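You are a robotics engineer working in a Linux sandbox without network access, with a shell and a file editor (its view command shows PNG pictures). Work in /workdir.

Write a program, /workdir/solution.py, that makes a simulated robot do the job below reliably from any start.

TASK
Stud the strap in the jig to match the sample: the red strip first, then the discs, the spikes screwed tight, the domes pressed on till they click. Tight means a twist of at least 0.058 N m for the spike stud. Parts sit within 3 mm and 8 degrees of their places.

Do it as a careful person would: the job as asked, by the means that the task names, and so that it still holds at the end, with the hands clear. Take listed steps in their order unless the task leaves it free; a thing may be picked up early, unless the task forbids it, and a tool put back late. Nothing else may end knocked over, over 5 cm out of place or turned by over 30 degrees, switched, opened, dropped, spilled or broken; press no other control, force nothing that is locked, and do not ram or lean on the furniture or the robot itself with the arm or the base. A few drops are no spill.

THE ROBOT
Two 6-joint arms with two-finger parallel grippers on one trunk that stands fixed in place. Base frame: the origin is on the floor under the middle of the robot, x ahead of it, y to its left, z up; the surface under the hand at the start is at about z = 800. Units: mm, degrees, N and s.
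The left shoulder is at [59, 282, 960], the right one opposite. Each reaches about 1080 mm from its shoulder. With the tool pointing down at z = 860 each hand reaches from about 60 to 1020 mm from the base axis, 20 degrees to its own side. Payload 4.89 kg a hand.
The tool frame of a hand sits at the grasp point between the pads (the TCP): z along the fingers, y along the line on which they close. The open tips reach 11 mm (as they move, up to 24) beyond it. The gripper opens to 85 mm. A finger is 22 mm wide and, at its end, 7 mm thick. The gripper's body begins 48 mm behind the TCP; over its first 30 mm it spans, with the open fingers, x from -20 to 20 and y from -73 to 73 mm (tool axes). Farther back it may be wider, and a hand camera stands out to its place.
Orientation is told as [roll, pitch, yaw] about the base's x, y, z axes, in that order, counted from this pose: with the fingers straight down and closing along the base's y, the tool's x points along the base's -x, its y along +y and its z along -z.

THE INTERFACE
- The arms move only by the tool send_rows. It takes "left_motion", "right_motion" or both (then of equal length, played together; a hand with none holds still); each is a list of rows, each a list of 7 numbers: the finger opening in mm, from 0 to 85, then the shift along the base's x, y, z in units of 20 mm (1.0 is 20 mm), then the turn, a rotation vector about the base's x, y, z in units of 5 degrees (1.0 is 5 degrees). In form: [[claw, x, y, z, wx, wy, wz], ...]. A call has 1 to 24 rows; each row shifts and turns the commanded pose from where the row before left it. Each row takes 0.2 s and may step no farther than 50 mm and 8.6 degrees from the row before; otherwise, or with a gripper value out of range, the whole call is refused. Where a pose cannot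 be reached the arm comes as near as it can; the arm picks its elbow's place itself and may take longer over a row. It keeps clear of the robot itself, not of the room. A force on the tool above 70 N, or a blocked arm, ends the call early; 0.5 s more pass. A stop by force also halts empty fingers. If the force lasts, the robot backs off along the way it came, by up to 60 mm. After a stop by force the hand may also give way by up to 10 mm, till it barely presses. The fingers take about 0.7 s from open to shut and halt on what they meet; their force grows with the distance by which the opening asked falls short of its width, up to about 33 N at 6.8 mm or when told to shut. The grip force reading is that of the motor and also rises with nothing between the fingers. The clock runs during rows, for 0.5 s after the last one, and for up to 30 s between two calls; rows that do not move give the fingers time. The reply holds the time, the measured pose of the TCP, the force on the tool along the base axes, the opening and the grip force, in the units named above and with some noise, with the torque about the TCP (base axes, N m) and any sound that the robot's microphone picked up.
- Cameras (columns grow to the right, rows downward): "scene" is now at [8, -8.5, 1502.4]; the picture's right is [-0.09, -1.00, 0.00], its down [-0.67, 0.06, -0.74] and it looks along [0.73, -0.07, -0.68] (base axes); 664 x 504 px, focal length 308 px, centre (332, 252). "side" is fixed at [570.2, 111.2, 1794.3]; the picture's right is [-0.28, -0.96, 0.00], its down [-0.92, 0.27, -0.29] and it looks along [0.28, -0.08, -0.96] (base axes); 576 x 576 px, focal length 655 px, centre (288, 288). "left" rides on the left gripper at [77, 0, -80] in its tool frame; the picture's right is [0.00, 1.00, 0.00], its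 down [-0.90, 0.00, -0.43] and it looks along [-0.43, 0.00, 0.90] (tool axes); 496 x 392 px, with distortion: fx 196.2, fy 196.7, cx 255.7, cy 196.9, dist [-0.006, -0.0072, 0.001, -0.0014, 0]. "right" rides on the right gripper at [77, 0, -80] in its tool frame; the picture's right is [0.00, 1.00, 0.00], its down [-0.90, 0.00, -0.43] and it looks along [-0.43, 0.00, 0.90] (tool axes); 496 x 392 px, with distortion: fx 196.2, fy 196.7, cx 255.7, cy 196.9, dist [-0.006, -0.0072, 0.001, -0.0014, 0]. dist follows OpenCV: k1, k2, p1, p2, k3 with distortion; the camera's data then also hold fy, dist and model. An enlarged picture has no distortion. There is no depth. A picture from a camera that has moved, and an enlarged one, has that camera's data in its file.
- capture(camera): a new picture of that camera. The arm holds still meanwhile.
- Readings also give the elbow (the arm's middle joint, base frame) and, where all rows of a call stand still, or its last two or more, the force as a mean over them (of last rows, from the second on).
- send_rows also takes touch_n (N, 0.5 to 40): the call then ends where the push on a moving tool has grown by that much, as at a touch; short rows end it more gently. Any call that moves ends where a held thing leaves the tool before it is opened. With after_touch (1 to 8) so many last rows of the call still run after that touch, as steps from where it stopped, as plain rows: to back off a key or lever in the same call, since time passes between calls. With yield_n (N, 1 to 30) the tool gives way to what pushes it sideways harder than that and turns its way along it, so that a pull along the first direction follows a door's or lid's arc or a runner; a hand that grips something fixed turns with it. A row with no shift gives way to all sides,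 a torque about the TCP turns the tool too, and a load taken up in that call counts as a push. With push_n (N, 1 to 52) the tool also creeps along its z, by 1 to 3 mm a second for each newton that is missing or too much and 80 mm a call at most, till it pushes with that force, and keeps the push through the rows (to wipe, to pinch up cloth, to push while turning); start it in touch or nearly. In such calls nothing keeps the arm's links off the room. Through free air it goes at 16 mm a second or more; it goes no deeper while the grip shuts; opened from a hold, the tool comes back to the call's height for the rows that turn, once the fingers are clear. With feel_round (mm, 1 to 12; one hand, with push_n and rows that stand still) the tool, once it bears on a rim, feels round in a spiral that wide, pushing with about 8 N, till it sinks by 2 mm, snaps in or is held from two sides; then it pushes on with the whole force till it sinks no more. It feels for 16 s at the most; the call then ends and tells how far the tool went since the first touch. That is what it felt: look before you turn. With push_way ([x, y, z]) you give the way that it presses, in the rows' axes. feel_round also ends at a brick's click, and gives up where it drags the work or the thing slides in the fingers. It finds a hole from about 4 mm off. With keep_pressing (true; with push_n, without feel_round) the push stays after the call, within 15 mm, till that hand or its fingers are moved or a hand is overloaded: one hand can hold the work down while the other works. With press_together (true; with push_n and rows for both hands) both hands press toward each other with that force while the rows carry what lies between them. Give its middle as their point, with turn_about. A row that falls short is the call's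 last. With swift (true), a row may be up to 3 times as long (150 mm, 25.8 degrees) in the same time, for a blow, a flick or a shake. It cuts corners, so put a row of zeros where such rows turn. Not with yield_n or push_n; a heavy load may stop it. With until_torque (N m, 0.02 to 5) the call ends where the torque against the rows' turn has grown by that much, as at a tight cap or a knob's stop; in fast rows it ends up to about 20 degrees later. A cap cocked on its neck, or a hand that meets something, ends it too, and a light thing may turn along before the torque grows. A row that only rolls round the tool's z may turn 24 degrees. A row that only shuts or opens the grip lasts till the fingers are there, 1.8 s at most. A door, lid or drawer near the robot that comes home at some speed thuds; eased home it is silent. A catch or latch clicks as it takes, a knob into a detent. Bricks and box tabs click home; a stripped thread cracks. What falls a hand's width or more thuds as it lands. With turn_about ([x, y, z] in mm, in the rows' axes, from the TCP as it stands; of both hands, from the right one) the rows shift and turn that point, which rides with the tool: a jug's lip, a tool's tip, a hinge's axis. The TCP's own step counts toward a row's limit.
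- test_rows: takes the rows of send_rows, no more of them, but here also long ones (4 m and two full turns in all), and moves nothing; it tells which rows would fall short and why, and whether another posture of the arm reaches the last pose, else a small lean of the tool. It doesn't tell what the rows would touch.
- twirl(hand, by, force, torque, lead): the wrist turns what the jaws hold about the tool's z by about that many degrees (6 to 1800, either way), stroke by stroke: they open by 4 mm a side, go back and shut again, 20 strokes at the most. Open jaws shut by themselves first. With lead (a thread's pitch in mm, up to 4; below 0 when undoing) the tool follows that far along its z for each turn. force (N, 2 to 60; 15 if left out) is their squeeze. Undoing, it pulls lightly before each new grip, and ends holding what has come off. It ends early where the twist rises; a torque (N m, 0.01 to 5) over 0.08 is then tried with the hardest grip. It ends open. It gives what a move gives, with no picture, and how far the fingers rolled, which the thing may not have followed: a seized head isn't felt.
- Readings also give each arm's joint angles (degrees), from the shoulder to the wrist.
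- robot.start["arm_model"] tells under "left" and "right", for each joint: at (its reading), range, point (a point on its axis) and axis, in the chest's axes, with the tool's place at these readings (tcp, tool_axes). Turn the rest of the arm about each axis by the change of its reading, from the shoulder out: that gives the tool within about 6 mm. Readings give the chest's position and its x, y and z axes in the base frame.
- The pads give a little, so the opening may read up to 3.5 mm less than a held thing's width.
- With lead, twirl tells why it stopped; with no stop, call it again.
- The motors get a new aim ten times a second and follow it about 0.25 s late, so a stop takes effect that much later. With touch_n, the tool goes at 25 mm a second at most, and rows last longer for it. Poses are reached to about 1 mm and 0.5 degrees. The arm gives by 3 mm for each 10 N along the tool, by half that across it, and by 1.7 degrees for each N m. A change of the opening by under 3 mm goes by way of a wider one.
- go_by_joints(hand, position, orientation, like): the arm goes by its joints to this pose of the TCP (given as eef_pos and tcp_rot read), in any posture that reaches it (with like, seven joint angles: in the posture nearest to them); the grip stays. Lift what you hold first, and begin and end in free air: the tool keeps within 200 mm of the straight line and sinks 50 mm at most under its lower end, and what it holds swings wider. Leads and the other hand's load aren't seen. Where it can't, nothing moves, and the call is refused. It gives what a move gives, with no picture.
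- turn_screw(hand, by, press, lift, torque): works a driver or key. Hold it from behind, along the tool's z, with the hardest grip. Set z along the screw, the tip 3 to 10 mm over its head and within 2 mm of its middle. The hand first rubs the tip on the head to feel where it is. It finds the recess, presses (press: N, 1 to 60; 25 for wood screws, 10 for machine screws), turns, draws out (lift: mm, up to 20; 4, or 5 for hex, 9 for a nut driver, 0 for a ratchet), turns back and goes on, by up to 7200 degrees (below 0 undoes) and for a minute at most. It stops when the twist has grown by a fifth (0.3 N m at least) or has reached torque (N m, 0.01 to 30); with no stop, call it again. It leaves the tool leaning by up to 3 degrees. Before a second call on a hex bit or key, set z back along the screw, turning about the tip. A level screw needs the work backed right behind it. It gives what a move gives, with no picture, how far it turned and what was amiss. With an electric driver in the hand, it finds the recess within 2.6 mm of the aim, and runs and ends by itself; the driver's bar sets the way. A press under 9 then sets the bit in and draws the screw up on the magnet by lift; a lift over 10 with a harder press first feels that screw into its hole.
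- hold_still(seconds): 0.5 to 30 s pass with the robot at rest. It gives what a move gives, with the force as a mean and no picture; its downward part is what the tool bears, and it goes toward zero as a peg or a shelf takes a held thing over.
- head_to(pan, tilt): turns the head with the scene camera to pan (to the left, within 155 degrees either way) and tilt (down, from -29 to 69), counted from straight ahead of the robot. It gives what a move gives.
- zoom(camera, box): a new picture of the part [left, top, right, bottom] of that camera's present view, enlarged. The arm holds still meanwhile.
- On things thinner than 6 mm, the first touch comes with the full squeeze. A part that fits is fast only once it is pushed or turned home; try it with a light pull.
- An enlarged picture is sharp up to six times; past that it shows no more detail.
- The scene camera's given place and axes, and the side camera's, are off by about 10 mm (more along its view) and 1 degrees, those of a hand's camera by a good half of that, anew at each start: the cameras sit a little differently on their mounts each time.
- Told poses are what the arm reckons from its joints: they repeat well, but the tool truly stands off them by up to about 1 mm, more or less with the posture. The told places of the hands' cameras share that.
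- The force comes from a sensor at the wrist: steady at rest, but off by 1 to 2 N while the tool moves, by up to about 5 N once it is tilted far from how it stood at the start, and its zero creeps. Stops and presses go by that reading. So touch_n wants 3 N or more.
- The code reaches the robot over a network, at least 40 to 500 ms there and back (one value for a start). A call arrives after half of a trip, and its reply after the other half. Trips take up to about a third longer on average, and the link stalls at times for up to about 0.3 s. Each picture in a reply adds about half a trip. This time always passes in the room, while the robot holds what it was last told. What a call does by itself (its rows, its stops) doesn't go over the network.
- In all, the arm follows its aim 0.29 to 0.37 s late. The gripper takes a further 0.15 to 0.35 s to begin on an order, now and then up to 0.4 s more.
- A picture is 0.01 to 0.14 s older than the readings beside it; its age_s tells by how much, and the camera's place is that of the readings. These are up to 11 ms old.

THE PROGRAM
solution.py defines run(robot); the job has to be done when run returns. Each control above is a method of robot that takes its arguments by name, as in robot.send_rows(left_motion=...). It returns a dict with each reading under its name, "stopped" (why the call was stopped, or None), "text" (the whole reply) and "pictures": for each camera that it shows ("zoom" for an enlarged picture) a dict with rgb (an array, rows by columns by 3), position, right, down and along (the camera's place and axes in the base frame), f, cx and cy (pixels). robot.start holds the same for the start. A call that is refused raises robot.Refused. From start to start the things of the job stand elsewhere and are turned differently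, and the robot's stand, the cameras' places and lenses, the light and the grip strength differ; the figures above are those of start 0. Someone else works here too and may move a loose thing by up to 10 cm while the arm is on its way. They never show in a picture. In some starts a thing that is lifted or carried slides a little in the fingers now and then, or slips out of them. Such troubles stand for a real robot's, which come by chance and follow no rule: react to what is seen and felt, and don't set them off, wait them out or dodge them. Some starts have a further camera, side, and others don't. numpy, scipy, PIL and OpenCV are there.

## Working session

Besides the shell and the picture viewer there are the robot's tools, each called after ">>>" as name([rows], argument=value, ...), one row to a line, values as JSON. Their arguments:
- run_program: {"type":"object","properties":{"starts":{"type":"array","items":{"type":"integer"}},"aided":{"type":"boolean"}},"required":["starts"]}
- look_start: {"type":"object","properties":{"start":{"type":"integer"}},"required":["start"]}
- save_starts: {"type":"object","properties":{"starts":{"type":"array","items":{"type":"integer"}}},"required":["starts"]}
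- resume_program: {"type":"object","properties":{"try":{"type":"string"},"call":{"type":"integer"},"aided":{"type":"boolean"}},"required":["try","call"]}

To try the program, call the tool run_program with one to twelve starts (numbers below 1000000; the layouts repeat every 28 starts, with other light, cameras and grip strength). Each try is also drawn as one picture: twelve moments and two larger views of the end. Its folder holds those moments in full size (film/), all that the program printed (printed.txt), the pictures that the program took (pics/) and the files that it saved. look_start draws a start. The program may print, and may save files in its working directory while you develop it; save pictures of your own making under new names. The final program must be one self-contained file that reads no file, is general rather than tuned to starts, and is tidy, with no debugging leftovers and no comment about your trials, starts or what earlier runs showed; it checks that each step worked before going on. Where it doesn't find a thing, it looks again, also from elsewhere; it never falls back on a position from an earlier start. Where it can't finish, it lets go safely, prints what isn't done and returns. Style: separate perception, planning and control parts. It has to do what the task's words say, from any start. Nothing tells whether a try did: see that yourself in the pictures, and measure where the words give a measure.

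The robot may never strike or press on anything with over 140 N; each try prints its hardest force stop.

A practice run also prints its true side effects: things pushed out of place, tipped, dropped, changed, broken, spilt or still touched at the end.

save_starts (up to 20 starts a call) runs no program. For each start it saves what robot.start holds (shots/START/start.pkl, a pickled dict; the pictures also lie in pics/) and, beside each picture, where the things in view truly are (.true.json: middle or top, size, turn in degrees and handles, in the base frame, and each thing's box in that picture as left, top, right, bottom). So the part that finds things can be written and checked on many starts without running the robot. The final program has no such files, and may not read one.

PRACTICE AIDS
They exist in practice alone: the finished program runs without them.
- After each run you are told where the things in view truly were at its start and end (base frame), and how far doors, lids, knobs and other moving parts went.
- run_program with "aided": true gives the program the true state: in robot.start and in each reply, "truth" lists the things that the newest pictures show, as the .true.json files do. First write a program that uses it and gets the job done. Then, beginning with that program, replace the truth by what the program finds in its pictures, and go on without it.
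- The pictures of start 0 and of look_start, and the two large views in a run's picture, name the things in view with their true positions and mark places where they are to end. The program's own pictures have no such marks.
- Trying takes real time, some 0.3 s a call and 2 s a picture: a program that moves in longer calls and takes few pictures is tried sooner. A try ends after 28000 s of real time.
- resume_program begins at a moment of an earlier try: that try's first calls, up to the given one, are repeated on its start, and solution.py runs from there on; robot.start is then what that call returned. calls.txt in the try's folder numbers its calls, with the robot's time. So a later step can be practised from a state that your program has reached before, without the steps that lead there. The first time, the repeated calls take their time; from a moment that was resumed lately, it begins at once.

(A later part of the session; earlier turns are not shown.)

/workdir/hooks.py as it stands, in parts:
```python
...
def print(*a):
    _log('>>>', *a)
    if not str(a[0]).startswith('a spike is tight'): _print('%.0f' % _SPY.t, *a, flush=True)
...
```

View /workdir/v/end162.png

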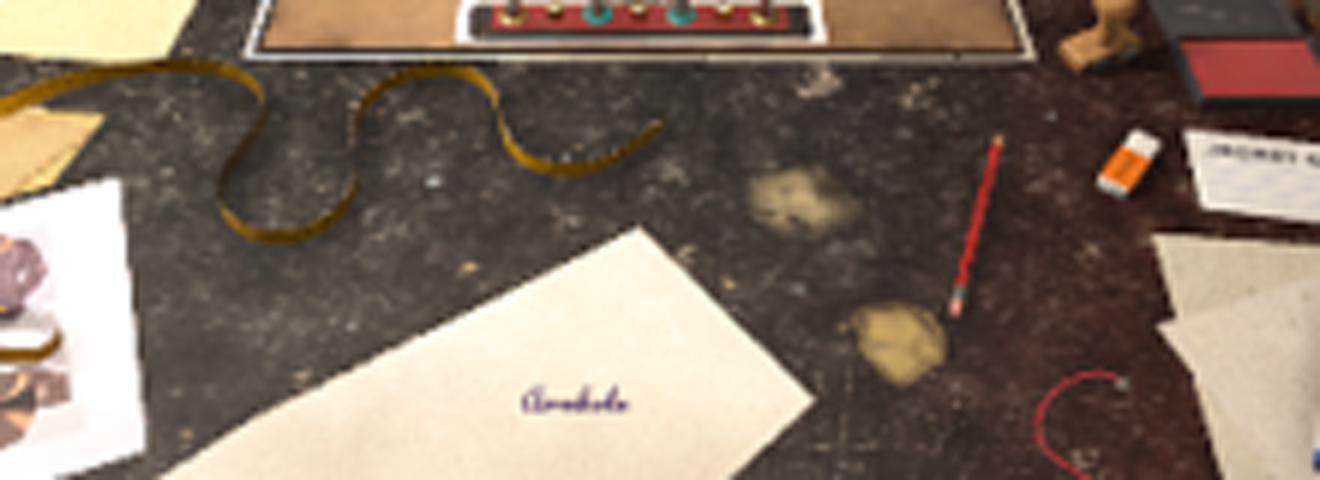

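```bash
cd /workdir && python3 - <<'EOF'
import cv2,glob,os,numpy as np
fs=sorted(glob.glob('runs/027_start162/pics/*.png'),key=lambda f:int(os.path.basename(f).split('_')[0])); print(fs[-3:])
im=cv2.imread(sorted(glob.glob('runs/027_start162/film/*.png'))[-1])
a=cv2.resize(im[155:210,250:400],None,fx=6,fy=6,interpolation=cv2.INTER_CUBIC)
b=cv2.resize(cv2.imread(fs[-1]),(417,330))
cv2.imwrite('v/end162.png',np.hstack([a,b]))
EOF
```

```text
['runs/027_start162/pics/1001_zoom.png', 'runs/027_start162/pics/1014_zoom.png', 'runs/027_start162/pics/1016_zoom.png']
```

View /workdir/v/end162.png

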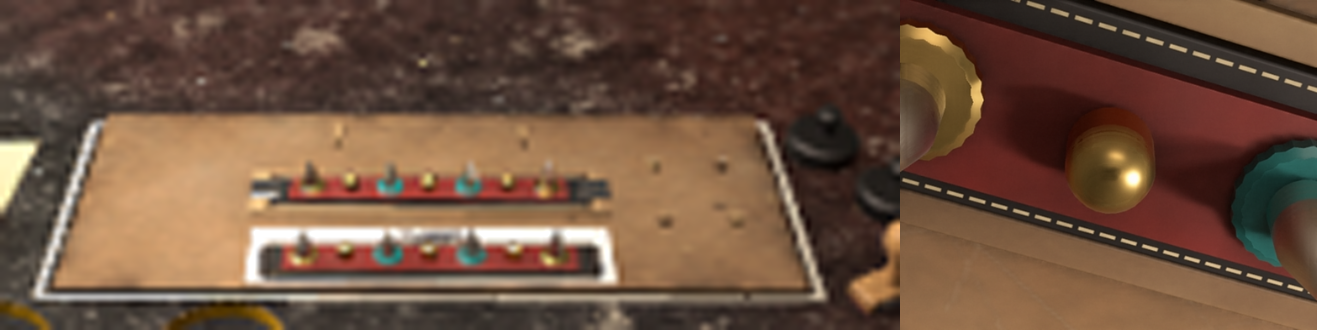

